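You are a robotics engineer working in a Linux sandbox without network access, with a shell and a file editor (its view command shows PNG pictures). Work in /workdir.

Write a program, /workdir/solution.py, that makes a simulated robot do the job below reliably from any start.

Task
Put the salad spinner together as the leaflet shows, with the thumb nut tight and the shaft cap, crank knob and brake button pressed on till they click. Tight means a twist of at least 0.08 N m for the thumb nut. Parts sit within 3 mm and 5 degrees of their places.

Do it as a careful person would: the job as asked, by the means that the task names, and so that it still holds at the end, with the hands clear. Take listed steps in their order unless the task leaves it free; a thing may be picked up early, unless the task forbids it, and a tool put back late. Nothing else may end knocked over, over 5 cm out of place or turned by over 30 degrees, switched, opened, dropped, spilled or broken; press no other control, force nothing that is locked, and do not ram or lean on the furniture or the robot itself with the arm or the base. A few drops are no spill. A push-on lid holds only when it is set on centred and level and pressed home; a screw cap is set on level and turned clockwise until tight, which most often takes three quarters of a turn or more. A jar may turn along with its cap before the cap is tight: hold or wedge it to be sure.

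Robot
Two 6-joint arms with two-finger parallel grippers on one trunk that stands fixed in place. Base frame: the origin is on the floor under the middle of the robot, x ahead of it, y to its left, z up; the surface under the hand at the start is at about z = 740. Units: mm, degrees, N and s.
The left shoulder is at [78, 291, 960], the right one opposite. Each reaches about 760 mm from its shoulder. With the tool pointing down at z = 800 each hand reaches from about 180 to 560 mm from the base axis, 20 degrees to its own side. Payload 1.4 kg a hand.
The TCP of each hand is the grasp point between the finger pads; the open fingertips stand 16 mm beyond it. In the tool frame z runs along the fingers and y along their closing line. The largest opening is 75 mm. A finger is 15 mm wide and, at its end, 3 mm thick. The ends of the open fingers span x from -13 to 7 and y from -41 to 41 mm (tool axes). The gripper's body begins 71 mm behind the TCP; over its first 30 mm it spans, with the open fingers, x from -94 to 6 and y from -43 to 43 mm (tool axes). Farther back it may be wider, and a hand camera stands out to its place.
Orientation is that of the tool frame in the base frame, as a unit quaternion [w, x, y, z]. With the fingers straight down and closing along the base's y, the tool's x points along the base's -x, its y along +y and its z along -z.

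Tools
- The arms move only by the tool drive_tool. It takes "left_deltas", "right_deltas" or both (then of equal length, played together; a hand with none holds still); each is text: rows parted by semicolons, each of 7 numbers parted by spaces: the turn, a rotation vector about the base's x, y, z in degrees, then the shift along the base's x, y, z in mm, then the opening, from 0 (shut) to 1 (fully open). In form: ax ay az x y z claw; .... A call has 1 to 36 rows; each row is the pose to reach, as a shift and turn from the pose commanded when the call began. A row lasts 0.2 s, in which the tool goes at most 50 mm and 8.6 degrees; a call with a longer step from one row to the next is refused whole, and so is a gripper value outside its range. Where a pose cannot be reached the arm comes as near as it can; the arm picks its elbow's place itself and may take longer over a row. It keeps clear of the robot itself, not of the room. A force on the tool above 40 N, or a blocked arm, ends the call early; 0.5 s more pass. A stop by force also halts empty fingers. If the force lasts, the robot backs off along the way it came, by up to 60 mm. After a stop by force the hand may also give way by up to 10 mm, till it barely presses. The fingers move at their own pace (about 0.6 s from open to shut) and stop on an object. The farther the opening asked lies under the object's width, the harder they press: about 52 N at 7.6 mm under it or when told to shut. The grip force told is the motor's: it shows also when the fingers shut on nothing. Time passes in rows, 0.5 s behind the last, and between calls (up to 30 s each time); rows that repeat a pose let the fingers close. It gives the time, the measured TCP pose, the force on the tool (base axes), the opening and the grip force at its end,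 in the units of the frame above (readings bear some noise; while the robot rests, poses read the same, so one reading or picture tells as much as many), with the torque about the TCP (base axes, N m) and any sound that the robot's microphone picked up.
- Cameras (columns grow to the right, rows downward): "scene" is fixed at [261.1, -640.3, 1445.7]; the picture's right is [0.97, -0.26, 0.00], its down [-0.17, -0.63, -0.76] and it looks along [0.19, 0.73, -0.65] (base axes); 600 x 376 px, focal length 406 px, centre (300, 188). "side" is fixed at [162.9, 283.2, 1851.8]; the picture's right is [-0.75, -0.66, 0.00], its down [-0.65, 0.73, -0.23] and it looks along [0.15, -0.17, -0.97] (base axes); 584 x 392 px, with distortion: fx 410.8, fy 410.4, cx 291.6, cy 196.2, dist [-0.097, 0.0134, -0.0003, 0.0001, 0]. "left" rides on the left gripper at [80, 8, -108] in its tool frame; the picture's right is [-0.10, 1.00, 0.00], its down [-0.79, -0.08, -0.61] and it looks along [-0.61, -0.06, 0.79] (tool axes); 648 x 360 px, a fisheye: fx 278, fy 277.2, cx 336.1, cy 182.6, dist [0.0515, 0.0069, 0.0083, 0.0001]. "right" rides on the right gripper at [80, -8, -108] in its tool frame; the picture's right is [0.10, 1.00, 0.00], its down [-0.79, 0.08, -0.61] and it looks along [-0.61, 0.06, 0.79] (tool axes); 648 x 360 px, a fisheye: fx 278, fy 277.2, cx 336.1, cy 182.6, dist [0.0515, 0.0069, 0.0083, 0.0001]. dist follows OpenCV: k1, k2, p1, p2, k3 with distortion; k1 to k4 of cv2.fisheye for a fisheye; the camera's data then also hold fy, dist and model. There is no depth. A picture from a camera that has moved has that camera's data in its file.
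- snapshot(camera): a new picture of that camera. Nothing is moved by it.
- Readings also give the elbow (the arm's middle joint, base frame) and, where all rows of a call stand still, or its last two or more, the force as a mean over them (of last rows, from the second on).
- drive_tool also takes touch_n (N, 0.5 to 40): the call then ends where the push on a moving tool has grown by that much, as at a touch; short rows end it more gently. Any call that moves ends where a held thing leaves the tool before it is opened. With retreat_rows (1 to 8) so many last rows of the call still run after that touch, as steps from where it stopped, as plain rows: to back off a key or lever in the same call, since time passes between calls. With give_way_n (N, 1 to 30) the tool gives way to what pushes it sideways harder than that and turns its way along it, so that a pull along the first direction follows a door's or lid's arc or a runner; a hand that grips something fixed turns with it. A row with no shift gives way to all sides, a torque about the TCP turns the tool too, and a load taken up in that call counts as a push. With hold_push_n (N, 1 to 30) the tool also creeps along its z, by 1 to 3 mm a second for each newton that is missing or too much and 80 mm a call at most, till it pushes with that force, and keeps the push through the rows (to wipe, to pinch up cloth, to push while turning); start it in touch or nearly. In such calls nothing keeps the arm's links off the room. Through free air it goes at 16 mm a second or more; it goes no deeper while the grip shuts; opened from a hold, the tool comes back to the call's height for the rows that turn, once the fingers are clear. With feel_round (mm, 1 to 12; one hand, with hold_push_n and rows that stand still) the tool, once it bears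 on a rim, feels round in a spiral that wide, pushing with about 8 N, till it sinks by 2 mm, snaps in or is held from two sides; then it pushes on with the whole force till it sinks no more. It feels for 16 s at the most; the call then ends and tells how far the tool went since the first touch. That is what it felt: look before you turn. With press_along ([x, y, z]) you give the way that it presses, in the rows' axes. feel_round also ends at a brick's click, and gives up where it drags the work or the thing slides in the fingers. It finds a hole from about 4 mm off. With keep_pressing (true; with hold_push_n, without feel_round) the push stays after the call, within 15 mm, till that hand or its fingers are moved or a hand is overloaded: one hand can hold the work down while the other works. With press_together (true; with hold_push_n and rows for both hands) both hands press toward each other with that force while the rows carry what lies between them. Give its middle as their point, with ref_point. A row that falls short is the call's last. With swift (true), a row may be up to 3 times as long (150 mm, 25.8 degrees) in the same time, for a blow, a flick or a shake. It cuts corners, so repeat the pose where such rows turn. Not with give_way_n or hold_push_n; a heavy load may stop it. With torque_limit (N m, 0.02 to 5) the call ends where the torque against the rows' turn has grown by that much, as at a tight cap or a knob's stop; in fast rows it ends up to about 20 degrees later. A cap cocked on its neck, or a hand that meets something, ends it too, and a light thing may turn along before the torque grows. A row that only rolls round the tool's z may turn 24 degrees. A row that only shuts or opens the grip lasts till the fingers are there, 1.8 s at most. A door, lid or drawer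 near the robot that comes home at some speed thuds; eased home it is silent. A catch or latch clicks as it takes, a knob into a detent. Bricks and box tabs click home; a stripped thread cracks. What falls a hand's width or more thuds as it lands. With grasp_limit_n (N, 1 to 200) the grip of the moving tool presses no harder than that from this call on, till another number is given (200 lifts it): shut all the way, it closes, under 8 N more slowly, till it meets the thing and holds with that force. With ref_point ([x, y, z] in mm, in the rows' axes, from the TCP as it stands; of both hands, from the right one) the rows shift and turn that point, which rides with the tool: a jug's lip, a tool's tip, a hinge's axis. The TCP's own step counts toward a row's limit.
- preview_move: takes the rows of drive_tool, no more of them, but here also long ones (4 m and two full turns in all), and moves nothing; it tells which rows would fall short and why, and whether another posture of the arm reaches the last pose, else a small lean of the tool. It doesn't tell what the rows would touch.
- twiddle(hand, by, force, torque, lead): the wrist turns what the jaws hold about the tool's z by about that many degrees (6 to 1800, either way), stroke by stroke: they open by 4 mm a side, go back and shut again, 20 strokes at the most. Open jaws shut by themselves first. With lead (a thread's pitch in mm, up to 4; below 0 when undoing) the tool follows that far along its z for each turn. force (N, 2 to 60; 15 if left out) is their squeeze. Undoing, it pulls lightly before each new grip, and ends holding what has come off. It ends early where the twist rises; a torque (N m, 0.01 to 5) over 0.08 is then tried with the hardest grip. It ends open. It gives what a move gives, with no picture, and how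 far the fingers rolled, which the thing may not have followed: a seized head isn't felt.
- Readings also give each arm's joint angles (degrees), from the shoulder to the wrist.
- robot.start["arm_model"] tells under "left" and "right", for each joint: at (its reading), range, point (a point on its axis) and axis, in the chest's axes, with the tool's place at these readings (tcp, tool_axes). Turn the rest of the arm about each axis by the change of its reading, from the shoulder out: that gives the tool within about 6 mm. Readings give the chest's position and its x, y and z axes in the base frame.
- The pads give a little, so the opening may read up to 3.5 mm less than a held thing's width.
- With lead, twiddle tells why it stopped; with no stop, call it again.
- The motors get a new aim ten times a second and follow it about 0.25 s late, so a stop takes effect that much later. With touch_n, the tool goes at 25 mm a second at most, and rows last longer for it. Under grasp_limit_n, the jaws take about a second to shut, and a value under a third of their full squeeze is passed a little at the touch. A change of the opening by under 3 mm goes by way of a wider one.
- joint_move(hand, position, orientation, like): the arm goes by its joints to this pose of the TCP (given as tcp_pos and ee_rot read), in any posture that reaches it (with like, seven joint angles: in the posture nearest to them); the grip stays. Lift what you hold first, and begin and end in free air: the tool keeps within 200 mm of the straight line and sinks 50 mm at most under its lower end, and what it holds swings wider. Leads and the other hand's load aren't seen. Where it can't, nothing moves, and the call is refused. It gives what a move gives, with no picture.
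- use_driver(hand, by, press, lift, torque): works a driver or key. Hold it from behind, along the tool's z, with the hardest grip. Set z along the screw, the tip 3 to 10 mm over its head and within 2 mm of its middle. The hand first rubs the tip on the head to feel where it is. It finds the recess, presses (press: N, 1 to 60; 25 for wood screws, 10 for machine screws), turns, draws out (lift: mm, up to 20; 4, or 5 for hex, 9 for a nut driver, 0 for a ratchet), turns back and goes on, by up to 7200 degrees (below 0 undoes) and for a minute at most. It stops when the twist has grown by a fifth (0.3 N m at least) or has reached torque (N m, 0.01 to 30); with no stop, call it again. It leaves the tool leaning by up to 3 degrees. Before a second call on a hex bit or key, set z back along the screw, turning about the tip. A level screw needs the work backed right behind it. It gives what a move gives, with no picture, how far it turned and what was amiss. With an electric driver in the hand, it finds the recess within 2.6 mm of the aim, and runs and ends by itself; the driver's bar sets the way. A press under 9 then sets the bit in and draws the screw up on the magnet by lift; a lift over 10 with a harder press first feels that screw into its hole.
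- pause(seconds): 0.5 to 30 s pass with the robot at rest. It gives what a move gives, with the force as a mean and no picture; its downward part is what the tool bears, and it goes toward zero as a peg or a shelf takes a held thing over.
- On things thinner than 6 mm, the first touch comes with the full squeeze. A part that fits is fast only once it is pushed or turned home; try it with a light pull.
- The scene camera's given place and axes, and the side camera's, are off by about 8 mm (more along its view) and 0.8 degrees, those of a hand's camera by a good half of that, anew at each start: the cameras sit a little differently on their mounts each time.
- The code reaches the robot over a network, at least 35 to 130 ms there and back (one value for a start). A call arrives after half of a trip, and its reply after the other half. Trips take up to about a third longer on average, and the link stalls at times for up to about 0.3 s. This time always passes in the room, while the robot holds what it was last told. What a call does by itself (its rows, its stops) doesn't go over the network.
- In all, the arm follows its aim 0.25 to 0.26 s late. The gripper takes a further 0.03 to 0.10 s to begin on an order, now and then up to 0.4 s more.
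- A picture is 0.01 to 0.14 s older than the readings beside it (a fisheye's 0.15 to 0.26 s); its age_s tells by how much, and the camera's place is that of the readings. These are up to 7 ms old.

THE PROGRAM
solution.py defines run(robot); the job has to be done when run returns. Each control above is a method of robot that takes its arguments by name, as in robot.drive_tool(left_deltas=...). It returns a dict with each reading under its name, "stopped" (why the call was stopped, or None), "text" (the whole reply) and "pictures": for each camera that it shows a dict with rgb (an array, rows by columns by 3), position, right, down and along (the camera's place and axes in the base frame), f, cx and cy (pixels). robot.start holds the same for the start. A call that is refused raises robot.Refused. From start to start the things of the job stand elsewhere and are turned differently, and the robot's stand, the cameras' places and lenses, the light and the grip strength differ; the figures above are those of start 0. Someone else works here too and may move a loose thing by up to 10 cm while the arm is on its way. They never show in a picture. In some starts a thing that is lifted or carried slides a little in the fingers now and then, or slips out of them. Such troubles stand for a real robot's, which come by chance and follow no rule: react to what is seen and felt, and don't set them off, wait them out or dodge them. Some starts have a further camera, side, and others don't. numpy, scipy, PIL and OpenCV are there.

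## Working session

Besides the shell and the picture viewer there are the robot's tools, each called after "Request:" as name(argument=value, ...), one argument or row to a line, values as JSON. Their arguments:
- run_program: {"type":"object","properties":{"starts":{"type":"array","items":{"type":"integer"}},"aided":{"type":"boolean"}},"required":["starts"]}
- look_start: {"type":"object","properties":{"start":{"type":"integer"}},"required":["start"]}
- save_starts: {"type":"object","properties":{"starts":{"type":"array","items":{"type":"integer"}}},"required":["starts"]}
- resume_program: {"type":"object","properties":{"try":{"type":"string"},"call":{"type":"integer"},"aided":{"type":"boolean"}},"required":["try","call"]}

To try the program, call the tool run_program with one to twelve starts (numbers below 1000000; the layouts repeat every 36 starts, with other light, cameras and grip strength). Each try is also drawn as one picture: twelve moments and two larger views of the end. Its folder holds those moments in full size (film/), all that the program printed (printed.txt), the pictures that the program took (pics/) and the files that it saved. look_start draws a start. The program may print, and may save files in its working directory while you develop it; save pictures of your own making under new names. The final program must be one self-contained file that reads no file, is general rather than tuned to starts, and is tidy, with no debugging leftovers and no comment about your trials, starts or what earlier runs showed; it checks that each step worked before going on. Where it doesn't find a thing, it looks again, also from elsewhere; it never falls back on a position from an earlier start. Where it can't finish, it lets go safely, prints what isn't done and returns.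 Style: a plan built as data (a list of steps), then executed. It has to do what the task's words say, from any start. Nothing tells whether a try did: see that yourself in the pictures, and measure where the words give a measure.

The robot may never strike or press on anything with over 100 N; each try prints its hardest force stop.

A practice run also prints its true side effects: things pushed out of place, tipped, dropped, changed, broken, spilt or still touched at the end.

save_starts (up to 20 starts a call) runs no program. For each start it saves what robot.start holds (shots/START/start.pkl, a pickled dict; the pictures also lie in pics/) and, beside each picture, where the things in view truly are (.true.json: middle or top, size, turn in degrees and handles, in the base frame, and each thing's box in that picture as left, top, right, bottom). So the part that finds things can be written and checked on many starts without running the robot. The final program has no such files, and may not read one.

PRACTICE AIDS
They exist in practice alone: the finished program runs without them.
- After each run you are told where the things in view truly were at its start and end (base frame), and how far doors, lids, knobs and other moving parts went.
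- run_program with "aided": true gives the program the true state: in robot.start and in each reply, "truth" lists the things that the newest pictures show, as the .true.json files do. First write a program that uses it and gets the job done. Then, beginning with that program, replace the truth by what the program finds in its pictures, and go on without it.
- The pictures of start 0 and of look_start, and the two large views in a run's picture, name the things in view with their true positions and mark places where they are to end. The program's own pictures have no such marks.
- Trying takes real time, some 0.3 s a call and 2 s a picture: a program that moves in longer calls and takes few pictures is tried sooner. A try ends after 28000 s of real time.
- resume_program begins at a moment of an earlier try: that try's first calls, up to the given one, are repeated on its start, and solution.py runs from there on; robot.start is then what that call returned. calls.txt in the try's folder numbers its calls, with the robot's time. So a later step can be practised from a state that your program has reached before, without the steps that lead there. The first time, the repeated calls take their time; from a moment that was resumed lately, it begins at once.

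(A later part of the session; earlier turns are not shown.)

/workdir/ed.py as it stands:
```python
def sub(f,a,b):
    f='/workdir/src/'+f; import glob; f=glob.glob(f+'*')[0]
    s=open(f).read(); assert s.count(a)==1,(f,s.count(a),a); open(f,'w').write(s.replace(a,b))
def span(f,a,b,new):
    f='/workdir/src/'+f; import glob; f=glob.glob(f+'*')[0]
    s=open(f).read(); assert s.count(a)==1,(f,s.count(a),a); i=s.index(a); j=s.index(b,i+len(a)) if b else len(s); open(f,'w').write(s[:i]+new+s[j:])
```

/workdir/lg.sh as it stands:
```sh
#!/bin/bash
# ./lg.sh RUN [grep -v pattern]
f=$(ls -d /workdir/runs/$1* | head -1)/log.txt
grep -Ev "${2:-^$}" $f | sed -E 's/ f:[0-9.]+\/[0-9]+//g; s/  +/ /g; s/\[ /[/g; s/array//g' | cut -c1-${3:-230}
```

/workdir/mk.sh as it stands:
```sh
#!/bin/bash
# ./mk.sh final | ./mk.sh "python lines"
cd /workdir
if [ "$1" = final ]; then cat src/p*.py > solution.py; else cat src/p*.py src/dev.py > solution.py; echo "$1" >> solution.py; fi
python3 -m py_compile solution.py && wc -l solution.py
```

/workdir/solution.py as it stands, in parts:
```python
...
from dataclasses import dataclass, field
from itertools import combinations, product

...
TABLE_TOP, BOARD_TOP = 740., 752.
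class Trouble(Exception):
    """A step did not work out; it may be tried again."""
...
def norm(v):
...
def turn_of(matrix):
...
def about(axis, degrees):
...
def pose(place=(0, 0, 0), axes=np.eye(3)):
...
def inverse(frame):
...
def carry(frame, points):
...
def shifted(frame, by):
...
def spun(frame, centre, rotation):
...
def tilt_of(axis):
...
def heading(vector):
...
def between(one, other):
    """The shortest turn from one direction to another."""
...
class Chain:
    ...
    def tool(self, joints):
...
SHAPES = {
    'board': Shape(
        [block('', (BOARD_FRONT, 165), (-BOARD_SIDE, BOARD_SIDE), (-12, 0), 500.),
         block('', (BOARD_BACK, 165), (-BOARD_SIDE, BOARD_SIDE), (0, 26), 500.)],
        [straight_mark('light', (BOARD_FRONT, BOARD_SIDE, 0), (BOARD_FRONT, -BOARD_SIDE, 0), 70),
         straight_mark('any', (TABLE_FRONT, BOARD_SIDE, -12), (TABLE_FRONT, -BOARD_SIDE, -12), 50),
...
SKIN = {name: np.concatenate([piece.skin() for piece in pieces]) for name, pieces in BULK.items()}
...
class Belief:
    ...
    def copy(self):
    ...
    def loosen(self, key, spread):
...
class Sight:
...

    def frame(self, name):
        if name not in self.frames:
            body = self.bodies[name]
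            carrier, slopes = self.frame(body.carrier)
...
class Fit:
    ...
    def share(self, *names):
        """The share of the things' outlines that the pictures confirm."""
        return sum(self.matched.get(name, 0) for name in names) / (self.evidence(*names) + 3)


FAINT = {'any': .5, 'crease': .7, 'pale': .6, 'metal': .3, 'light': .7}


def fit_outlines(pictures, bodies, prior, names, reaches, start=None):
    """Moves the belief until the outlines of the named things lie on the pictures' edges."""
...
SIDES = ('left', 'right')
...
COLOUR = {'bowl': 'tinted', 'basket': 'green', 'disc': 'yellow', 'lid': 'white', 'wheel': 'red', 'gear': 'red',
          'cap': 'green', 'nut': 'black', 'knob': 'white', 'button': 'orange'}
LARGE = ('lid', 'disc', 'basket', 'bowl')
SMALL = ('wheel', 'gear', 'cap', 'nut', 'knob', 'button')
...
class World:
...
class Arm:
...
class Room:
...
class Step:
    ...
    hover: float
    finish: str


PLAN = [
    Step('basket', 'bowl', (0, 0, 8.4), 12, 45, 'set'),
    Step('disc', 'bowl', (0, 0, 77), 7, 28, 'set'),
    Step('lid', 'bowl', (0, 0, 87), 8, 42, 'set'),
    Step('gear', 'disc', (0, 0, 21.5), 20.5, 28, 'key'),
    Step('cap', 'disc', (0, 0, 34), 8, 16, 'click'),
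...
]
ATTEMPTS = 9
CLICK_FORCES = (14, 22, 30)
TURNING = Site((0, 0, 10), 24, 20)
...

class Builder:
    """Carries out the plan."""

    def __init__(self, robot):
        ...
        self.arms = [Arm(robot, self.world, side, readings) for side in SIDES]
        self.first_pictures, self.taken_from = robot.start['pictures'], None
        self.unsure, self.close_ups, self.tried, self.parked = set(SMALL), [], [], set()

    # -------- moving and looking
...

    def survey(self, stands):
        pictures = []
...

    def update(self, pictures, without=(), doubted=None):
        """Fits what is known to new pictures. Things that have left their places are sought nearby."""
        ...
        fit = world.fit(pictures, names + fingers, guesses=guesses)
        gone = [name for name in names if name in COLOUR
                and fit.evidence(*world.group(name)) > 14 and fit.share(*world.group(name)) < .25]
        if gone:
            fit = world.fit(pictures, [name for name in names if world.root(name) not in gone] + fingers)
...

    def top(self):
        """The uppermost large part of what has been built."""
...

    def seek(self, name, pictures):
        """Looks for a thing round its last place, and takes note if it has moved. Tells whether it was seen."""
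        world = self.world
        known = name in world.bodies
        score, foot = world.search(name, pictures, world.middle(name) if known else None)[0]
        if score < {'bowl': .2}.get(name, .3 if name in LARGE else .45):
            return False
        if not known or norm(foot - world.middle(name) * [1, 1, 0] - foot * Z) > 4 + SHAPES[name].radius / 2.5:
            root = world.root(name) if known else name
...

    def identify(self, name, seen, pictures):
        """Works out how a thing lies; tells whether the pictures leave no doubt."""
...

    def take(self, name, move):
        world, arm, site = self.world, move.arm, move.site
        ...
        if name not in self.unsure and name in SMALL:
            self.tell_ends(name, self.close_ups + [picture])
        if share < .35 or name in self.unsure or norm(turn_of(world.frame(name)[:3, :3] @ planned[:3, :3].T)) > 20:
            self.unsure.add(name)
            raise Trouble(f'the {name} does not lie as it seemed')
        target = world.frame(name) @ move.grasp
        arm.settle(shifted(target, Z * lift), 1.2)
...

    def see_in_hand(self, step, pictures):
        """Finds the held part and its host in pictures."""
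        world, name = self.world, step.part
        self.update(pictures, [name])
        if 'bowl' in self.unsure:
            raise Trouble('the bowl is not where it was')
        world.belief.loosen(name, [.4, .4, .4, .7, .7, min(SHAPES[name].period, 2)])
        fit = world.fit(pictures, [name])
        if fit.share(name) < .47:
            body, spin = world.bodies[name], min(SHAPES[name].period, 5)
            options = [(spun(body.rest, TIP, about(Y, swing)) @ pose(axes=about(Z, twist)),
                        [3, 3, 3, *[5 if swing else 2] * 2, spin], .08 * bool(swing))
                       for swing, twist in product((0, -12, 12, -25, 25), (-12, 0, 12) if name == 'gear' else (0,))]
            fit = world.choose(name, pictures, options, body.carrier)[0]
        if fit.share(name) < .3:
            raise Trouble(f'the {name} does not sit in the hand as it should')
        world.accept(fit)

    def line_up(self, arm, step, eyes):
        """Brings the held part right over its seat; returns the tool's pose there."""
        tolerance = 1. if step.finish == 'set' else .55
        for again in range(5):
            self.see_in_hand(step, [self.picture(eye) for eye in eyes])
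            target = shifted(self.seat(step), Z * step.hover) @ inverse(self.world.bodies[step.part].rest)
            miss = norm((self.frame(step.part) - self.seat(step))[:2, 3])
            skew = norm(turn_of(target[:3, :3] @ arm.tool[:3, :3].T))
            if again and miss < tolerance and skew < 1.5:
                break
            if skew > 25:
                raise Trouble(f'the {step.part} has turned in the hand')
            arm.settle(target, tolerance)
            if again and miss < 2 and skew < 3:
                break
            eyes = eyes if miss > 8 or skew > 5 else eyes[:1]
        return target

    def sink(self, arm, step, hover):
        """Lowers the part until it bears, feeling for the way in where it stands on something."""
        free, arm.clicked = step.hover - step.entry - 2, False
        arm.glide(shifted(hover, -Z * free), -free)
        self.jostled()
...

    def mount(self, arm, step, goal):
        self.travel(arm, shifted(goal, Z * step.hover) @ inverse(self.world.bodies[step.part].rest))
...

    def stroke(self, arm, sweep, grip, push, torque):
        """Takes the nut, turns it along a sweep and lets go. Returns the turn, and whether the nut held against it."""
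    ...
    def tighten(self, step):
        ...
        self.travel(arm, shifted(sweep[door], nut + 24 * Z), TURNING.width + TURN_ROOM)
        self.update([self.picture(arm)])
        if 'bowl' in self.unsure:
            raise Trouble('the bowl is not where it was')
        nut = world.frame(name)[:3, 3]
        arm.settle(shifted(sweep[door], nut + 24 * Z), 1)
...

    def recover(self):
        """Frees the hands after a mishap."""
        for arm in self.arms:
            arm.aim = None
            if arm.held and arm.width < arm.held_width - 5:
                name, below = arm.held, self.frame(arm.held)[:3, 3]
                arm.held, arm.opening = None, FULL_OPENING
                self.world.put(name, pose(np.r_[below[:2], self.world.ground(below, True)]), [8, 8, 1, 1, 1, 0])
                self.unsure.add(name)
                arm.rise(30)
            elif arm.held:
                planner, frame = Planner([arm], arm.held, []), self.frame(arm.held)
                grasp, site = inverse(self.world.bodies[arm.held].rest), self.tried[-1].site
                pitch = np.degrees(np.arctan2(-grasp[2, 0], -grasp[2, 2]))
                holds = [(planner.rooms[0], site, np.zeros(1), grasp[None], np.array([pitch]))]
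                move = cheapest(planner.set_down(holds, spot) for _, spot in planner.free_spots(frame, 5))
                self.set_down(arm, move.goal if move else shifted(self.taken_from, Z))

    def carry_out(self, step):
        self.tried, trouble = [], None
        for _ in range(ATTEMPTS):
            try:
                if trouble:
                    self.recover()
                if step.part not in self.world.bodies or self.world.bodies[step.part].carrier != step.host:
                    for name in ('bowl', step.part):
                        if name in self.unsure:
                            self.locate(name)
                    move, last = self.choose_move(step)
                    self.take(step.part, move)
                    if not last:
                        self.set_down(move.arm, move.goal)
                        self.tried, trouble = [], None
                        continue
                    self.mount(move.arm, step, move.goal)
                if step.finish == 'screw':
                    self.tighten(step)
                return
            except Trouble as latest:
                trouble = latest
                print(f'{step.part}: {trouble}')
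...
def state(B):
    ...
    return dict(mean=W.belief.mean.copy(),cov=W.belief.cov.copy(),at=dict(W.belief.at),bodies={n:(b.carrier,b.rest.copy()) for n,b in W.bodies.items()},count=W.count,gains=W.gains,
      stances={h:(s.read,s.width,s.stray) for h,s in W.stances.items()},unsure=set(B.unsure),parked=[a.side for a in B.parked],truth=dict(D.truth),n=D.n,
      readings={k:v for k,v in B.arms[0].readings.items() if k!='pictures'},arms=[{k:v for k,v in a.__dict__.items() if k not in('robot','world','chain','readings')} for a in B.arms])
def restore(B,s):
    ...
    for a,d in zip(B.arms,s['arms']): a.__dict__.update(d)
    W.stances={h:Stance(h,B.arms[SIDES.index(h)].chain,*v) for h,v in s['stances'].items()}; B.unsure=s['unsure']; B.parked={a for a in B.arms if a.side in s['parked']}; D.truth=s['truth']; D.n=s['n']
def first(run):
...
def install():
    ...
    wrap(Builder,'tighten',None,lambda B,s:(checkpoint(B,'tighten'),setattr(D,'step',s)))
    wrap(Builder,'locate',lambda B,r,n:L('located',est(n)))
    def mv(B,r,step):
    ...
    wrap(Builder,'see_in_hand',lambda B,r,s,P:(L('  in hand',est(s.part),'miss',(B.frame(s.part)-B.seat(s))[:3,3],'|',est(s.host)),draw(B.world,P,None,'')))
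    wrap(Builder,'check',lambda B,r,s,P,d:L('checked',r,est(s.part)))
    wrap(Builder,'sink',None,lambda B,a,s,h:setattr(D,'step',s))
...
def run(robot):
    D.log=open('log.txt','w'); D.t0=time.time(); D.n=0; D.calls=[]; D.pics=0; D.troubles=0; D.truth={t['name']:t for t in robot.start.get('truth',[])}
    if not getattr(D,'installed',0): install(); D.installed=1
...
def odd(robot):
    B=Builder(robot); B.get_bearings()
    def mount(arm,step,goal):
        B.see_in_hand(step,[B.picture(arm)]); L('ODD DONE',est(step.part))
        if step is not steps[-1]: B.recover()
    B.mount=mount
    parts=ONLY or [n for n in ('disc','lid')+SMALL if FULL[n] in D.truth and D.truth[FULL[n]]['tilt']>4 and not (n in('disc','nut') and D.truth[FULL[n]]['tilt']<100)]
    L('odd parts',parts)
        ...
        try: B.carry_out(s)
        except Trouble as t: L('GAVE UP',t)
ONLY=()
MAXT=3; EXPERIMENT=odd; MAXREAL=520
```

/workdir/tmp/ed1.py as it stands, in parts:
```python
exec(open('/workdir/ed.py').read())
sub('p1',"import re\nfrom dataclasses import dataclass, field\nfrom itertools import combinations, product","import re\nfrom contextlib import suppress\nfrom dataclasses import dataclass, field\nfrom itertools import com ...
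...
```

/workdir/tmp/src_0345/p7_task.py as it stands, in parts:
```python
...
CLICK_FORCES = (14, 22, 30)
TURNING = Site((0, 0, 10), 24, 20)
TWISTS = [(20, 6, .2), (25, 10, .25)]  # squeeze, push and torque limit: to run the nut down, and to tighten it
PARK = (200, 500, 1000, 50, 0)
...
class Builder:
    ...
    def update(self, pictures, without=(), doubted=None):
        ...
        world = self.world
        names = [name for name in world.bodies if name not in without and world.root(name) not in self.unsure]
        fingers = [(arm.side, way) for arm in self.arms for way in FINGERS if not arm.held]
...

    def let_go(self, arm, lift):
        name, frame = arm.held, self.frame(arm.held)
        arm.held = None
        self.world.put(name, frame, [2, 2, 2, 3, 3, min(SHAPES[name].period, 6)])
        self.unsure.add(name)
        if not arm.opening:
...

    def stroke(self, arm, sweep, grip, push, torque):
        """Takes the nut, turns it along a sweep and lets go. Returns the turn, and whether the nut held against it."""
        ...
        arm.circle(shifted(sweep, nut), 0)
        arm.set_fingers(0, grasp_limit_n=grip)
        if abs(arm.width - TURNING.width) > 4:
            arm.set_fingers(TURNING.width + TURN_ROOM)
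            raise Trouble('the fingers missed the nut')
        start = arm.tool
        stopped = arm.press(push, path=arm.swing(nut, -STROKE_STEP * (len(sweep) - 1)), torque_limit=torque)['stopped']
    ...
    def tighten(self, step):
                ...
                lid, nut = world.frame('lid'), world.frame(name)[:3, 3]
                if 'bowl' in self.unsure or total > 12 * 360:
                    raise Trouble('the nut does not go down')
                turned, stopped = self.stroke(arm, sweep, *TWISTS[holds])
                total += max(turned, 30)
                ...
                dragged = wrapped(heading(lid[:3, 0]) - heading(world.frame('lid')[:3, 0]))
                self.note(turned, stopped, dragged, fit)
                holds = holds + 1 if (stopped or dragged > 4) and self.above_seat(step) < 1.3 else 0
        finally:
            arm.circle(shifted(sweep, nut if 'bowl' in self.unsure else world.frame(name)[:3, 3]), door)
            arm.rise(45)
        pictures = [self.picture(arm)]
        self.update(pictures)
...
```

```bash
cd /workdir && cat > tmp/ed2.py <<'E'
exec(open('/workdir/ed.py').read())
sub('p7',"ATTEMPTS = 9\n","ATTEMPTS = 12\n")
sub('p7','''class Builder:
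    """Carries out the plan."""
''','''class Moved(Trouble):
    """The bowl has left its place."""

    def __init__(self):
        super().__init__('the bowl is not where it was')


class Builder:
    """Carries out the plan."""
''')
sub('p7','''        self.first_pictures, self.taken_from = robot.start['pictures'], None
        self.unsure, self.close_ups, self.tried, self.parked = set(SMALL), [], [], set()
''','''        self.first_pictures, self.surveys, self.taken_from = robot.start['pictures'], cycle(SURVEYS), None
        self.unsure, self.close_ups, self.tried, self.parked, self.clicked = set(SMALL), {}, [], set(), set()
''')
sub('p7','''    def frame(self, name):
        body = self.world.bodies[name]
''','''    def free_arms(self):
        return [arm for arm in self.arms if not arm.held]

    def frame(self, name):
        body = self.world.bodies[name]
''')
span('p7',"    def survey(self, stands):","    def update(self",'''    def survey(self):
        pictures = []
        for arm, place in product(self.free_arms(), next(self.surveys)):
            self.travel(arm, stand(arm.side, *place))
            pictures.append(self.picture(arm))
        return pictures

    def get_bearings(self):
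        world, pictures = self.world, [self.picture(arm, self.first_pictures[arm.side]) for arm in self.arms]
        for _ in range(3):
            pictures += self.survey()
            before = world.belief.copy()
            try:
                fit = world.calibrate(pictures)
                break
            except Trouble:
                world.belief, world.bodies, pictures = before, {}, pictures[-10:]
        else:
            raise Trouble('the large parts were not found')
        self.unsure |= {name for name, least in zip(LARGE, (.72, .72, .55, .55)) if fit.share(name) < least}
        for name in SMALL:
            score, foot = world.search(name, pictures)[0]
            if score > .3:
                options = world.rests(name, foot)[:None if name == 'wheel' else 1]
                world.accept(world.choose(name, pictures, options, reach=6)[0])

    def glance(self, point, distance, earlier=()):
        """A picture of a point from the arm that gets the best view of it."""
        eyes = [self.world.sight(picture).eye for picture in earlier]
        views = [(*Room(arm).view(point, distance, 55, eyes), arm) for arm in self.free_arms()]
        cost, goal, arm = min(views, key=lambda view: view[0] + 3 * (view[2] in self.parked))
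        if not np.isfinite(cost):
            raise Trouble('there is no room for a look')
        self.travel(arm, goal)
        return self.picture(arm)

    def watch(self, arm, point, distance, ahead):
        """Brings the other arm where it sees a point from the side; returns the arms that see it."""
        watcher = self.other(arm)
        cost, goal = Room(watcher, arm, ahead=ahead).view(point, distance, 30, [carry(arm.tool, EYE)])
        if np.isfinite(cost):
            try:
                self.travel(watcher, goal, alone=False)
                return [arm, watcher]
            except Trouble:
                self.park(watcher)
        return [arm]

''')
sub('p7','''        gone = [name for name in names if name in COLOUR
                and fit.evidence(*world.group(name)) > 14 and fit.share(*world.group(name)) < .25]
''','''        gone = [name for name in names if name in COLOUR and fit.refutes(world.group(name), name in LARGE)]
''')
sub('p3','''        return sum(self.matched.get(name, 0) for name in names) / (self.evidence(*names) + 3)
''','''        return sum(self.matched.get(name, 0) for name in names) / (self.evidence(*names) + 3)

    def refutes(self, names, large):
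        """Whether enough of the things should be in view, and is not."""
        evidence = self.evidence(*names)
        return evidence > (35 if large else 14) and self.share(*names) < (.32 if large and evidence > 90 else .25)
''')
sub('p7','''    def top(self):''','''    def need_bowl(self):
        if 'bowl' in self.unsure:
            raise Moved

    def top(self):''')
span('p7',"        if not known or norm(foot","    def identify",'''        root, way = (world.root(name), norm((foot - world.middle(name))[:2])) if known else (name, np.inf)
        if way > 4 + SHAPES[name].radius / 2.5:
            world.put(root, pose(foot, world.frame(root)[:3, :3] if root == 'bowl' else np.eye(3)), [8, 8, .3, .2, .2, 0])
            self.unsure.add(root)
        if way > 22 + SHAPES[name].radius / 4:
            self.close_ups[root] = []
        return True

    def locate(self, name):
        """Looks at a loose part, or at what has been built, from several sides until its pose is certain."""
        world, self.close_ups[name] = self.world, []
        seen = self.top() if name == 'bowl' else name
        self.unsure.add(name)
        distance, misses = 240 if name in LARGE else 175, 0
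        for _ in range(8):
            if name not in world.bodies or misses > 1:
                pictures, misses = self.survey(), 0
                self.update(pictures)
                if not self.seek(seen, pictures, anywhere=True):
                    break
            picture = self.glance(world.middle(seen), 290 if misses else distance, self.close_ups[name])
            self.update([picture])
            if not self.seek(seen, [picture]):
                misses += 1
                continue
            pictures = self.close_ups[name] = self.close_ups[name][-2:] + [picture]
            if len(pictures) > 1 and self.identify(name, seen, pictures):
                self.unsure.discard(name)
                return
        raise Trouble(f'the {name} was not found')

''')
sub('p7','''    def seek(self, name, pictures):
        """Looks for a thing round its last place, and takes note if it has moved. Tells whether it was seen."""''','''    def seek(self, name, pictures, anywhere=False):
        """Looks for a thing round its last place, and takes note if it has moved. Tells whether it was seen."""''')
sub('p7',"world.middle(name) if known else None)[0]","None if anywhere or not known else world.middle(name))[0]")
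sub('p7','''    def take(self, name, move):''','''    def aim_anew(self, step):
        """The best way to the seat with the part as it is held."""
        last, (goals, costs) = self.tried[-1], self.goals(step)
        grasps = np.array([inverse(self.world.bodies[step.part].rest)] * len(goals))
        move = Room(last.arm).best(last.site, costs, grasps, goals, (0, step.hover))
        if not move:
            raise Trouble(f'the {step.part} has to be taken another way')
        return move

    def take(self, name, move):''')
sub('p7','''            self.tell_ends(name, self.close_ups + [picture])
        if share < .35 or name in self.unsure or norm(turn_of(world.frame(name)[:3, :3] @ planned[:3, :3].T)) > 20:
            self.unsure.add(name)
            raise Trouble(f'the {name} does not lie as it seemed')
''','''            self.tell_ends(name, self.close_ups.get(name, []) + [picture])
        if share < .35 or name in self.unsure or norm(turn_of(world.frame(name)[:3, :3] @ planned[:3, :3].T)) > 20:
            self.unsure.add(name)
            raise Trouble(f'the {name} does not lie as it seemed')
        self.need_bowl()
''')
span('p7',"    def see_in_hand(self","    def sink(self",'''    def see_in_hand(self, step, pictures):
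        """Finds the held part and its host in pictures."""
        world, name = self.world, step.part
        self.update(pictures, [name])
        self.need_bowl()
        world.belief.loosen(name, [.4, .4, .4, .7, .7, min(SHAPES[name].period, 2)])
        fit = world.fit(pictures, [name])
        if fit.share(name) < .47:
            body, changes = world.bodies[name], [(0, 0 * Z), *product((-12, 12, -25, 25), [0 * Z])]
            changes += product([0], (-5 * X, 5 * X, -5 * Z, 5 * Z))
            options = [(shifted(spun(body.rest, TIP, about(Y, swing)), slide),
                        [3, 3, 3, *[5 if swing else 3] * 2, SHAPES[name].twist], .08 * bool(swing))
                       for swing, slide in changes]
            fit = world.choose(name, pictures, options, body.carrier)[0]
        if fit.share(name) < .3:
            raise Trouble(f'the {name} does not sit in the hand as it should')
        world.accept(fit)

    def approach(self, step, move):
        """Brings the held part over its seat, higher than all that is built; returns the arms that see it."""
        world, arm = self.world, move.arm
        seated = move.goal @ inverse(world.bodies[step.part].rest)
        top = max(carry(world.frame(name), SKIN[name])[:, 2].max() for name in world.group('bowl'))
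        path = Room(arm).climb(shifted(seated, Z * step.hover), seated[2, 3] + top + 10 - move.goal[2, 3])
        self.travel(arm, arm.tool_at(path[-1]))
        point = np.r_[move.goal[:2, 3], max(move.goal[2, 3] + step.hover, BOARD_TOP + 100)]
        return self.watch(arm, point, step.distance, [path[0]])

    def line_up(self, step, move, eyes):
        """Brings the held part right over its seat; returns the tool's pose there."""
        arm, tolerance = move.arm, 1. if step.finish == 'set' else .55
        for again in range(5):
            self.see_in_hand(step, [self.picture(eye) for eye in eyes])
            target = shifted(self.seat(step), Z * step.hover) @ inverse(self.world.bodies[step.part].rest)
            miss = norm((self.frame(step.part) - self.seat(step))[:2, 3])
            skew = norm(turn_of(target[:3, :3] @ arm.tool[:3, :3].T))
            if again and miss < tolerance and skew < 1.5:
                break
            lowest = shifted(target, -Z * step.hover)[None]
            if not np.isfinite(Room(arm).crowding(lowest, arm.held_width + RELEASE_ROOM, (0, step.hover), least=1)):
                raise Trouble(f'the {step.part} has turned in the hand')
            arm.settle(target, tolerance)
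            if again and miss < 2 and skew < 3:
                break
            eyes = eyes if miss > 8 or skew > 5 else eyes[:1]
        return target

''')
span('p7',"    def mount(self, arm, step, goal):","    def stroke(self",'''    def mount(self, step, move):
        arm, eyes = move.arm, self.approach(step, move)
        if not any(self.sink(arm, step, self.line_up(step, move, eyes)) for _ in range(3)):
            raise Trouble(f'the {step.part} does not go on')
        for _ in range(3):
            arm.set_fingers(arm.held_width + RELEASE_ROOM)
            if step.finish != 'click' or arm.clicked:
                break
            arm.set_fingers(0)
            self.click(arm)
        if arm.clicked:
            self.clicked.add(step.part)
        self.let_go(arm, 45)
        self.check(step, [self.picture(eye) for eye in eyes], 1)

    def check(self, step, pictures, doubt):
        """Finds a part at its seat in pictures. If it sits as it should, it counts with its host from then on."""
        world, name, twist = self.world, step.part, SHAPES[step.part].twist
        self.update(pictures, [name])
        self.need_bowl()
        seat, before = inverse(world.frame(step.host)) @ self.seat(step), world.frame(name)
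        options = [(seat @ pose(Z * lift), [*[1.6 * doubt] * 5, twist], 0) for lift in (0, THREAD_CAUGHT, step.entry)]
        fit = world.choose(name, pictures, options, step.host, reach=4 * doubt)[0]
        if fit.share(name) < .3:
            world.put(name, before, [2, 2, 2, 3, 3, twist])
            return
        world.accept(fit)
        off = inverse(seat) @ world.bodies[name].rest
        highest = THREAD_CAUGHT + 1.8 if step.finish == 'screw' else 2.2
        if (norm(off[:2, 3]) < 2.5 and off[2, 3] < highest and tilt_of(off[:3, 2]) < 4
                and (step.finish != 'click' or name in self.clicked)):
            world.put(name, seat @ pose(off[:3, 3] * Z * (step.finish == 'screw'), about(Z, heading(off[:3, 0]))),
                      [.5, .5, .5, .3, .3, twist / 5], step.host)
            self.unsure.discard(name)
        else:
            world.put(name, world.frame(name), [2, 2, 2, 3, 3, twist / 2])
            if doubt > 1 and fit.share(name) > .45:
                self.unsure.discard(name)

    def look_at_seat(self, step):
        """Has a closer look where a part was last known to be at its seat."""
        place = self.seat(step)[:3, 3]
        if norm((self.world.frame(step.part)[:3, 3] - place)[:2]) < 25:
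            first = self.glance(place, step.distance)
            self.close_ups[step.part] = [first, self.glance(place, step.distance, [first])]
            self.check(step, self.close_ups[step.part], 3)

''')
sub('p7','''    finish: str

''','''    finish: str

    @property
    def distance(self):
        """From how far to look at it."""
        return 260 if self.part in LARGE else 200

''')
sub('p7','''        self.update([self.picture(arm)])
        if 'bowl' in self.unsure:
            raise Trouble('the bowl is not where it was')
''','''        self.update([self.picture(arm)])
        self.need_bowl()
''')
span('p7',"    def recover(self):",None,'''    def recover(self):
        """Frees the hands after a mishap."""
        for arm in self.arms:
            arm.aim = None
            if arm.held and arm.width < arm.held_width - 5:
                name, frame = arm.held, self.frame(arm.held)
                arm.held, arm.opening = None, arm.held_width + RELEASE_ROOM
                below = np.r_[frame[:2, 3], self.world.ground(frame[:3, 3], True)]
                self.world.put(name, pose(below, between(frame[:3, 2], Z) @ frame[:3, :3]), [8, 8, 1, 1, 1, 0])
                self.unsure.add(name)
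                arm.rise(30)
            elif arm.held:
                if 'bowl' in self.unsure:
                    with suppress(Trouble):
                        self.locate('bowl')
                planner, frame = Planner([arm], arm.held, []), self.frame(arm.held)
                grasp, site = inverse(self.world.bodies[arm.held].rest), self.tried[-1].site
                pitch = np.degrees(np.arctan2(-grasp[2, 0], -grasp[2, 2]))
                holds = [(planner.rooms[0], site, np.zeros(1), grasp[None], np.array([pitch]))]
                move = cheapest(planner.set_down(holds, spot) for _, spot in planner.free_spots(frame, 5))
                self.set_down(arm, move.goal if move else shifted(self.taken_from, Z))

    def carrier(self, name):
        return self.world.bodies[name].carrier if name in self.world.bodies else None

    def advance(self, step):
        """Takes a step as far as one grasp allows."""
        name = step.part
        if 'bowl' in self.unsure:
            self.locate('bowl')
        if name in self.unsure and name in self.world.bodies:
            self.look_at_seat(step)
        if name in self.unsure:
            self.locate(name)
        self.need_bowl()
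        if self.carrier(name) in SIDES:
            self.mount(step, self.aim_anew(step))
        elif self.carrier(name) is None:
            move, last = self.choose_move(step)
            self.take(name, move)
            if last:
                self.mount(step, move)
            else:
                self.set_down(move.arm, move.goal)
                self.tried = []

    def carry_out(self, step):
        self.tried, upset = [], False
        for _ in range(ATTEMPTS):
            try:
                if upset:
                    self.recover()
                upset = False
                self.advance(step)
                if self.carrier(step.part) == step.host:
                    return self.tighten(step) if step.finish == 'screw' else None
            except Trouble as trouble:
                upset = upset or not isinstance(trouble, Moved)
                print(f'{step.part}: {trouble}')
        raise Trouble(f'the {step.part} could not be brought home')

    def clear_hands(self):
        for action in (self.recover, *(partial(self.park, arm) for arm in self.arms)):
            try:
                action()
            except Trouble as trouble:
                print(f'While clearing the hands: {trouble}')


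def run(robot):
    builder, left = Builder(robot), list(PLAN)
    try:
        builder.get_bearings()
        while left:
            builder.carry_out(left[0])
            left.pop(0)
        print('The salad spinner is put together.')
    except (Trouble, ArithmeticError, LookupError, ValueError) as trouble:
        print(f'Stopped: {trouble}. Not done:', ', '.join(step.part for step in left))
    builder.clear_hands()
''')
sub('p1',"from itertools import","from functools import partial\nfrom itertools import")
sub('dev',"wrap(Builder,'check',lambda B,r,s,P,d:L('checked',r,est(s.part)))","wrap(Builder,'check',lambda B,r,s,P,d:L('checked',B.carrier(s.part),est(s.part)))")
sub('dev',"    def mount(arm,step,goal):\n","    def mount(step,move):\n        arm=move.arm\n")
sub('dev',"        if step is not steps[-1]: B.recover()\n","        if step is not steps[-1]: B.recover()\n        raise StopIteration\n")
sub('dev',"        except Trouble as t: L('GAVE UP',t)","        except Trouble as t: L('GAVE UP',t)\n        except StopIteration: pass")
sub('dev',"unsure=set(B.unsure),","unsure=set(B.unsure),clicked=set(B.clicked),")
sub('dev',"B.unsure=s['unsure'];","B.unsure=s['unsure']; B.clicked=s.get('clicked',set());")
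sub('dev',"    wrap(Builder,'locate',","    wrap(Builder,'clear_hands',None,lambda B:(L('clearing'),L(''.join(traceback.format_exception(D.exc))) if getattr(D,'exc',0) else 0))\n    co=Builder.carry_out\n    def guarded(B,s):\n        try: return co(B,s)\n        except Exception as e: D.exc=e; raise\n    Builder.carry_out=guarded\n    wrap(Builder,'locate',")
sub('dev',"D.troubles=0;","D.troubles=0; D.exc=None;")
E
python3 tmp/ed2.py && ./mk.sh "MAXT=6" && python3 -m pyflakes solution.py 2>/dev/null | head
```

```text
2221 solution.py
```

```bash
cd /workdir && ./lg.sh 025 "update|checkpoint|fingers" 250 | sed -n 1,48p
```

```text
[331 0s] strokes left 13.76 (174, 'pitch 16')
[331 0s] strokes right 31.60 (72, 'pitch 47')
[335 12s] watch 1 [199.2 -498.8 1000.1] [-55. 3. 97. 78. 89. -5.]
[337 17s] settled [-0.1 -0.2 -1.2] trim [0. 0. 0. 0. 0. 0.]
[341 59s] press 6 {'torque_limit': 0.2} turn off [-0.8 1.3 5.5] F [-1.2, -0.4, 8.3] w 23.10 T[528, 131, 885] y-91 t0
[344 68s] stroke 173.44 False dragged -0.22 above 5.66 share 0.74 nut E[525.8 132.1 885.1] y73 t0.8 T[528, 132, 885] y-91 t0 lid E[491.2 160.7 860.5] y-40 t0.9 T[493, 161, 860] y-39 t0 T [0.01, 0.01]
[348 110s] press 6 {'torque_limit': 0.2} turn off [-1.1 1.4 5.7] F [3.8, -0.1, 9.8] w 23.40 T[528, 131, 885] y95 t0
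[351 118s] stroke 173.91 False dragged -0.07 above 5.08 share 0.77 nut E[525.4 132.2 884.6] y73 t1.0 T[528, 132, 885] y95 t0 lid E[490.7 160.8 860.5] y-40 t0.9 T[492, 161, 860] y-40 t0 T [0.0, 0.0]
[355 155s] press 6 {'torque_limit': 0.2} turn off [-1. 1.4 5.1] F [-3.8, 0.7, 7.1] w 23.30 T[528, 131, 884] y-79 t0
[358 162s] stroke 173.77 False dragged 0.36 above 4.60 share 0.78 nut E[525.6 131.9 884. ] y73 t1.1 T[528, 131, 884] y-79 t0 lid E[491.1 160.7 860.5] y-40 t1.0 T[493, 160, 860] y-40 t0 T [-0.01, 0.01]
[362 204s] press 6 {'torque_limit': 0.2} turn off [-1. 1.4 4.6] F [0.3, -0.8, 7.8] w 23.40 T[528, 131, 884] y107 t0
[365 212s] stroke 173.63 False dragged 0.07 above 4.14 share 0.80 nut E[525.3 132. 883.6] y73 t1.2 T[528, 131, 884] y107 t0 lid E[490.8 160.9 860.4] y-40 t0.9 T[493, 160, 860] y-40 t0 T [-0.01, 0.01]
[369 253s] press 6 {'torque_limit': 0.2} turn off [-0.9 1.4 4.1] F [1.3, 0.6, 7.5] w 23.20 T[528, 130, 883] y-66 t0
[372 260s] stroke 173.52 False dragged 0.62 above 3.67 share 0.81 nut E[524.9 131.3 883.1] y72 t1.3 T[527, 131, 883] y-66 t0 lid E[490.6 160.6 860.5] y-41 t0.9 T[493, 160, 860] y-41 t0 T [-0.02, -0.02]
[376 299s] press 6 {'torque_limit': 0.2} turn off [-0.9 1.4 3.7] F [-3.8, 1.2, 7.3] w 23.00 T[528, 130, 883] y120 t0
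[379 307s] stroke 173.74 False dragged 0.62 above 3.21 share 0.76 nut E[524.4 130.9 882.7] y72 t1.3 T[527, 130, 883] y120 t0 lid E[490.5 160.6 860.4] y-42 t0.9 T[493, 160, 860] y-41 t0 T [0.01, -0.01]
[383 344s] press 6 {'torque_limit': 0.2} turn off [-0.9 1.4 3.2] F [0.1, 1.2, 8.1] w 23.20 T[527, 130, 882] y-54 t0
[386 351s] stroke 173.60 False dragged 0.52 above 2.70 share 0.77 nut E[524.6 130.1 882.1] y71 t1.3 T[527, 130, 882] y-54 t0 lid E[490.9 160.1 860.4] y-42 t0.9 T[493, 160, 860] y-42 t0 T [-0.01, -0.01]
[390 384s] press 6 {'torque_limit': 0.2} turn off [-0.8 1.4 2.7] F [-0.4, 0.3, 8.2] w 23.30 T[527, 129, 882] y133 t0
[393 391s] stroke 173.12 False dragged 0.82 above 2.21 share 0.79 nut E[524.3 128.8 881.5] y70 t1.4 T[527, 129, 882] y132 t0 lid E[491.1 159.2 860.3] y-43 t0.9 T[493, 160, 860] y-43 t0 T [-0.02, -0.02]
[397 428s] press 6 {'torque_limit': 0.2} turn off [-0.8 1.4 2.2] F [-2.1, 1.6, 6.9] w 23.30 T[527, 129, 881] y-40 t0
[400 435s] stroke 173.39 False dragged 0.29 above 1.75 share 0.75 nut E[524. 129. 881.1] y70 t1.3 T[527, 129, 881] y-40 t0 lid E[490.9 159.7 860.3] y-43 t0.9 T[493, 160, 860] y-43 t0 T [0.02, 0.03]
[404 470s] press 6 {'torque_limit': 0.2} turn off [-0.8 1.3 1.8] F [0.5, 0.2, 8.2] w 23.00 T[527, 129, 881] y146 t0
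[407 476s] stroke 173.61 False dragged 0.45 above 1.16 share 0.78 nut E[524.3 128.4 880.5] y70 t1.4 T[527, 129, 881] y146 t0 lid E[491.4 159.4 860.3] y-44 t0.9 T[494, 160, 860] y-43 t0 T [-0.01, -0.02]
[411 509s] press 6 {'torque_limit': 0.2} turn off [-0.8 1.3 1.2] F [1.3, 0.8, 7.9] w 23.40 T[527, 128, 880] y-27 t0
[414 515s] stroke 173.24 False dragged 0.33 above 0.73 share 0.78 nut E[524.1 128.5 880.1] y69 t1.3 T[527, 128, 880] y-27 t0 lid E[491.4 159.6 860.3] y-44 t0.9 T[494, 160, 860] y-44 t0 T [-0.05, 0.0]
[418 551s] press 6 {'torque_limit': 0.2} turn off [-0.8 1.3 0.7] F [-0.8, 0.9, 9.5] w 23.50 T[527, 128, 880] y159 t0
[421 557s] stroke 173.43 False dragged 0.18 above 0.22 share 0.74 nut E[523.7 129.1 879.5] y69 t1.3 T[526, 129, 880] y159 t0 lid E[491.2 160.4 860.3] y-44 t0.9 T[493, 160, 860] y-44 t0 T [-0.01, 0.0]
[425 579s] reply ['stopped in row 15 (left hand): the torque grew by the amount asked; the commanded pose is now the measured one']
[425 579s] press 6 {'torque_limit': 0.2} turn off [-0.8 1.3 0.2] F [0.7, -1.5, 0.5] w 23.40 T[527, 129, 880] y79 t0
[428 584s] stroke 85.01 True dragged -0.65 above -0.00 share 0.55 nut E[523.7 130.1 879.5] y70 t1.1 T[527, 129, 880] y79 t0 lid E[490.8 160.9 860.3] y-44 t0.7 T[493, 160, 860] y-43 t0 T [0.0, -0.02]
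[431 595s] reply ['stopped in row 3 (left hand): the torque grew by the amount asked; the commanded pose is now the measured one']
[431 595s] press 10 {'torque_limit': 0.25} turn off [-0.8 1.3 -0. ] F [-4.0, 1.7, -2.5] w 22.50 T[520, 123, 882] y68 t0
[434 601s] stroke 14.29 True dragged 2.64 above 0.08 share 0.20 nut E[522.5 128.1 879.4] y67 t1.2 T[520, 123, 880] y68 t0 lid E[491. 160.4 860.1] y-46 t0.8 T[493, 160, 860] y-54 t0 T [0.02, 0.0]
[438 612s] search knob 1 [(0.55, ([471., -67., 752.])), (0.0, ([543., -37., 752.]))]
[444 629s] search knob 2 [(0.58, ([470., -68., 752.])), (0.0, ([464., -104., 752.]))]
[444 629s] choose knob 0.55 lead 0.19
[444 629s] located knob E[471. -70. 767.6] y-0 t0.2 T[477, -69, 768] y129 t0
[444 629s] move knob left last cost 1.52 site (0, 0, 20) pick [42. 58. 63. 31. 88. -1.] pitch 24 goal [540. 144. 861.] [21. 46. 58. 58. 109. 55.] pitch 23 tilt 1 yaw 80
[450 645s] TROUBLE the knob does not lie as it seemed
[460 666s] search knob 1 [(0.59, ([471., -68., 752.])), (0.01, ([450., 55., 752.]))]
[460 667s] choose knob 0.56 lead 0.16
[460 667s] located knob E[470.8 -69.4 767.7] y0 t0.2 T[477, -69, 768] y129 t0
[460 667s] move knob left last cost 5.52 site (0, 0, 20) pick [42. 58. 64. 31. 88. -1.] pitch 24 goal [540. 144. 861.] [21. 46. 59. 58. 109. 55.] pitch 23 tilt 1 yaw 80
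[466 685s] TROUBLE the knob does not lie as it seemed
[469 688s] search knob 1 [(0.58, ([473., -67., 752.])), (0.0, ([551., 80., 752.]))]
[476 703s] search knob 1 [(0.56, ([470., -70., 752.])), (0.01, ([449., 50., 752.]))]
[476 703s] choose knob 0.54 lead 0.17
```

```bash
cd /workdir && cat > tmp/ed3.py <<'E'
exec(open('/workdir/ed.py').read())
sub('p7',"if name not in without and world.root(name) not in self.unsure]","if name not in without and not {name, world.root(name)} & self.unsure]")
sub('p7','''    def let_go(self, arm, lift):
        name, frame = arm.held, self.frame(arm.held)
        arm.held = None
        self.world.put(name, frame, [2, 2, 2, 3, 3, min(SHAPES[name].period, 6)])
''','''    def let_go(self, arm, lift, host=None):
        name, frame = arm.held, self.frame(arm.held)
        arm.held = None
        self.world.put(name, inverse(self.world.frame(host)) @ frame if host else frame,
                       [2, 2, 2, 3, 3, SHAPES[name].twist / 2], host)
''')
sub('p7',"        self.let_go(arm, 45)\n","        self.let_go(arm, 45, step.host)\n")
span('p7',"        seat, before = inverse(world.frame(step.host))","    def look_at_seat",'''        seat, before = inverse(world.frame(step.host)) @ self.seat(step), world.bodies[name]
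        options = [(seat @ pose(Z * lift), [*[1.6 * doubt] * 5, twist], 0) for lift in (0, THREAD_CAUGHT, step.entry)]
        fit = world.choose(name, pictures, options, step.host, reach=4 * doubt)[0]
        off = inverse(seat) @ world.bodies[name].rest @ nudge(fit.belief[name])
        highest = THREAD_CAUGHT + 1.8 if step.finish == 'screw' else 2.2
        if (fit.share(name) > .3 and norm(off[:2, 3]) < 2.5 and off[2, 3] < highest and tilt_of(off[:3, 2]) < 4
                and (step.finish != 'click' or name in self.clicked)):
            world.accept(fit)
            world.put(name, seat @ pose(off[:3, 3] * Z * (step.finish == 'screw'), about(Z, heading(off[:3, 0]))),
                      [.5, .5, .5, .3, .3, twist / 5], step.host)
            self.unsure.discard(name)
        elif doubt == 1:
            world.bodies[name] = before
        else:
            world.put(name, world.frame(step.host) @ seat @ off, [1, 1, 1, 2, 2, twist / 2])
            if fit.share(name) > .45:
                self.unsure.discard(name)

''')
sub('p7',"        if norm((self.world.frame(step.part)[:3, 3] - place)[:2]) < 25:","        if self.carrier(step.part) == step.host or norm((self.world.frame(step.part)[:3, 3] - place)[:2]) < 25:")
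sub('p7',"                if self.carrier(step.part) == step.host:\n                    return","                if self.carrier(step.part) == step.host and step.part not in self.unsure:\n                    return")
sub('p7','''            lowest = shifted(target, -Z * step.hover)[None]
            if not np.isfinite(Room(arm).crowding(lowest, arm.held_width + RELEASE_ROOM, (0, step.hover), least=1)):
''','''            way = shifted(target, np.outer((0, -step.hover), Z))
            if Room(arm).clearances(way, arm.joints_for(way), arm.held_width + RELEASE_ROOM).min() < 0:
''')
sub('p7',"TWISTS = [(20, 6, .2), (25, 10, .25)]  # squeeze, push and torque limit: to run the nut down, and to tighten it","TWISTS = [(6, .2), (10, .25)]  # push and torque limit: to run the nut down, and to tighten it")
sub('p7',"TURNING = Site((0, 0, 10), 24, 20)","TURNING = Site((0, 0, 10), 24, 26)")
sub('p7',"def stroke(self, arm, sweep, grip, push, torque):","def stroke(self, arm, sweep, push, torque):")
sub('p7',"arm.set_fingers(0, grasp_limit_n=grip)","arm.set_fingers(0, grasp_limit_n=TURNING.force)")
sub('p7','''            arm.set_fingers(TURNING.width + TURN_ROOM)
            raise Trouble('the fingers missed the nut')''','''            arm.set_fingers(TURNING.width + TURN_ROOM)
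            self.unsure.add('nut')
            raise Trouble('the fingers missed the nut')''')
sub('p7','''                if 'bowl' in self.unsure or total > 12 * 360:
                    raise Trouble('the nut does not go down')
''','')
sub('p7','''                self.note(turned, stopped, dragged, fit)
''','''                self.note(turned, stopped, dragged, fit)
                self.need_bowl()
                if total > 10 * 360 or (fit.refutes([name], False) and not stopped):
                    self.unsure.add(name)
                    raise Trouble('the nut does not go down')
''')
E
python3 tmp/ed3.py && ./mk.sh "MAXT=6"
```

```text
2224 solution.py
```

Request:
run_program(
  starts=[61],
  aided=true,
)

```text
start 61: the program ran to its end; ended at 1249 s after 596 calls; force stops 0; side effects: sp knob is still touched; picture: runs/029_start61/film.png
truly, at the start (base frame, mm): spinner basket middle [507.0, 217.0, 790.0], turned -90.0 degrees; drive disc middle [332.0, 432.0, 770.0], turned -151.0 degrees; spinner lid middle [487.0, -223.0, 773.0], turned -90.0 degrees; small gear middle [274.0, 182.0, 753.0], turned -19.0 degrees; crank wheel middle [326.0, -439.0, 759.0], turned 141.0 degrees; shaft cap middle [258.0, 225.0, 750.0], turned 97.0 degrees; thumb nut middle [283.0, -243.0, 760.0], turned 45.0 degrees; crank knob middle [346.0, -271.0, 768.0], turned 84.0 degrees; brake button middle [352.0, 239.0, 759.0], turned -7.0 degrees; spinner bowl middle [492.0, 12.0, 799.0], turned -90.0 degrees; spinner board middle [447.0, 12.0, 759.0], turned -90.0 degrees
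truly, at the end (base frame, mm): spinner basket middle [496.0, 16.0, 798.0], turned 179.0 degrees; drive disc middle [497.0, 16.0, 850.0], turned 37.0 degrees; spinner lid middle [498.0, 16.0, 860.0], turned -152.0 degrees; small gear middle [497.0, 16.0, 856.0], turned 111.0 degrees; crank wheel middle [457.0, -5.0, 863.0], turned -118.0 degrees; shaft cap middle [497.0, 16.0, 871.0], turned -72.0 degrees; thumb nut middle [457.0, -5.0, 880.0], turned 50.0 degrees; crank knob middle [494.0, 54.0, 900.0], turned 91.0 degrees; brake button middle [353.0, 239.0, 759.0], turned -7.0 degrees; spinner bowl middle [497.0, 16.0, 799.0], turned -92.0 degrees; spinner board middle [447.0, 12.0, 759.0], turned -90.0 degrees; spinner leaflet middle [753.0, -118.0, 873.0], turned -92.0 degrees
gear: the right arm did not get through
gear: the right arm did not get through
gear: the left arm did not get through
gear: the right arm did not get through
gear: the fingers missed the gear
knob: the right arm does not reach
Traceback (most recent call last):
  File "solution.py", line 2201, in run
    try: (EXPERIMENT or final_run)(P)
         ~~~~~~~~~~~~~~~~~~~~~~~~~^^^
  File "solution.py", line 2076, in run
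    builder.carry_out(left[0])
    ~~~~~~~~~~~~~~~~~^^^^^^^^^
  File "solution.py", line 2160, in guarded
    try: return co(B,s)
                ~~^^^^^
  File "solution.py", line 2115, in g
    r=f(self,*a,**k)
  File "solution.py", line 2055, in carry_out
    self.advance(step)
    ~~~~~~~~~~~~^^^^^^
  File "solution.py", line 2043, in advance
    self.mount(step, move)
    ~~~~~~~~~~^^^^^^^^^^^^
  File "solution.py", line 1896, in mount
    if not any(self.sink(arm, step, self.line_up(step, move, eyes)) for _ in range(3)):
           ~~~^^^^^^^^^^^^^^^^^^^^^^^^^^^^^^^^^^^^^^^^^^^^^^^^^^^^^^^^^^^^^^^^^^^^^^^^
  File "solution.py", line 1896, in <genexpr>
    if not any(self.sink(arm, step, self.line_up(step, move, eyes)) for _ in range(3)):
                                    ~~~~~~~~~~~~^^^^^^^^^^^^^^^^^^
  File "solution.py", line 1859, in line_up
    raise Trouble(f'the {step.part} has turned in the hand')
          ~~~~~~~^^^^^^^^^^^^^^^^^^^^^^^^^^^^^^^^^^^^^^^^^^^
  File "solution.py", line 2183, in trouble
    if D.troubles>MAXT: raise RuntimeError('too many troubles')
                        ^^^^^^^^^^^^^^^^^^^^^^^^^^^^^^^^^^^^^^^
RuntimeError: too many troubles
calls 596 pics 114 real 2478s
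```

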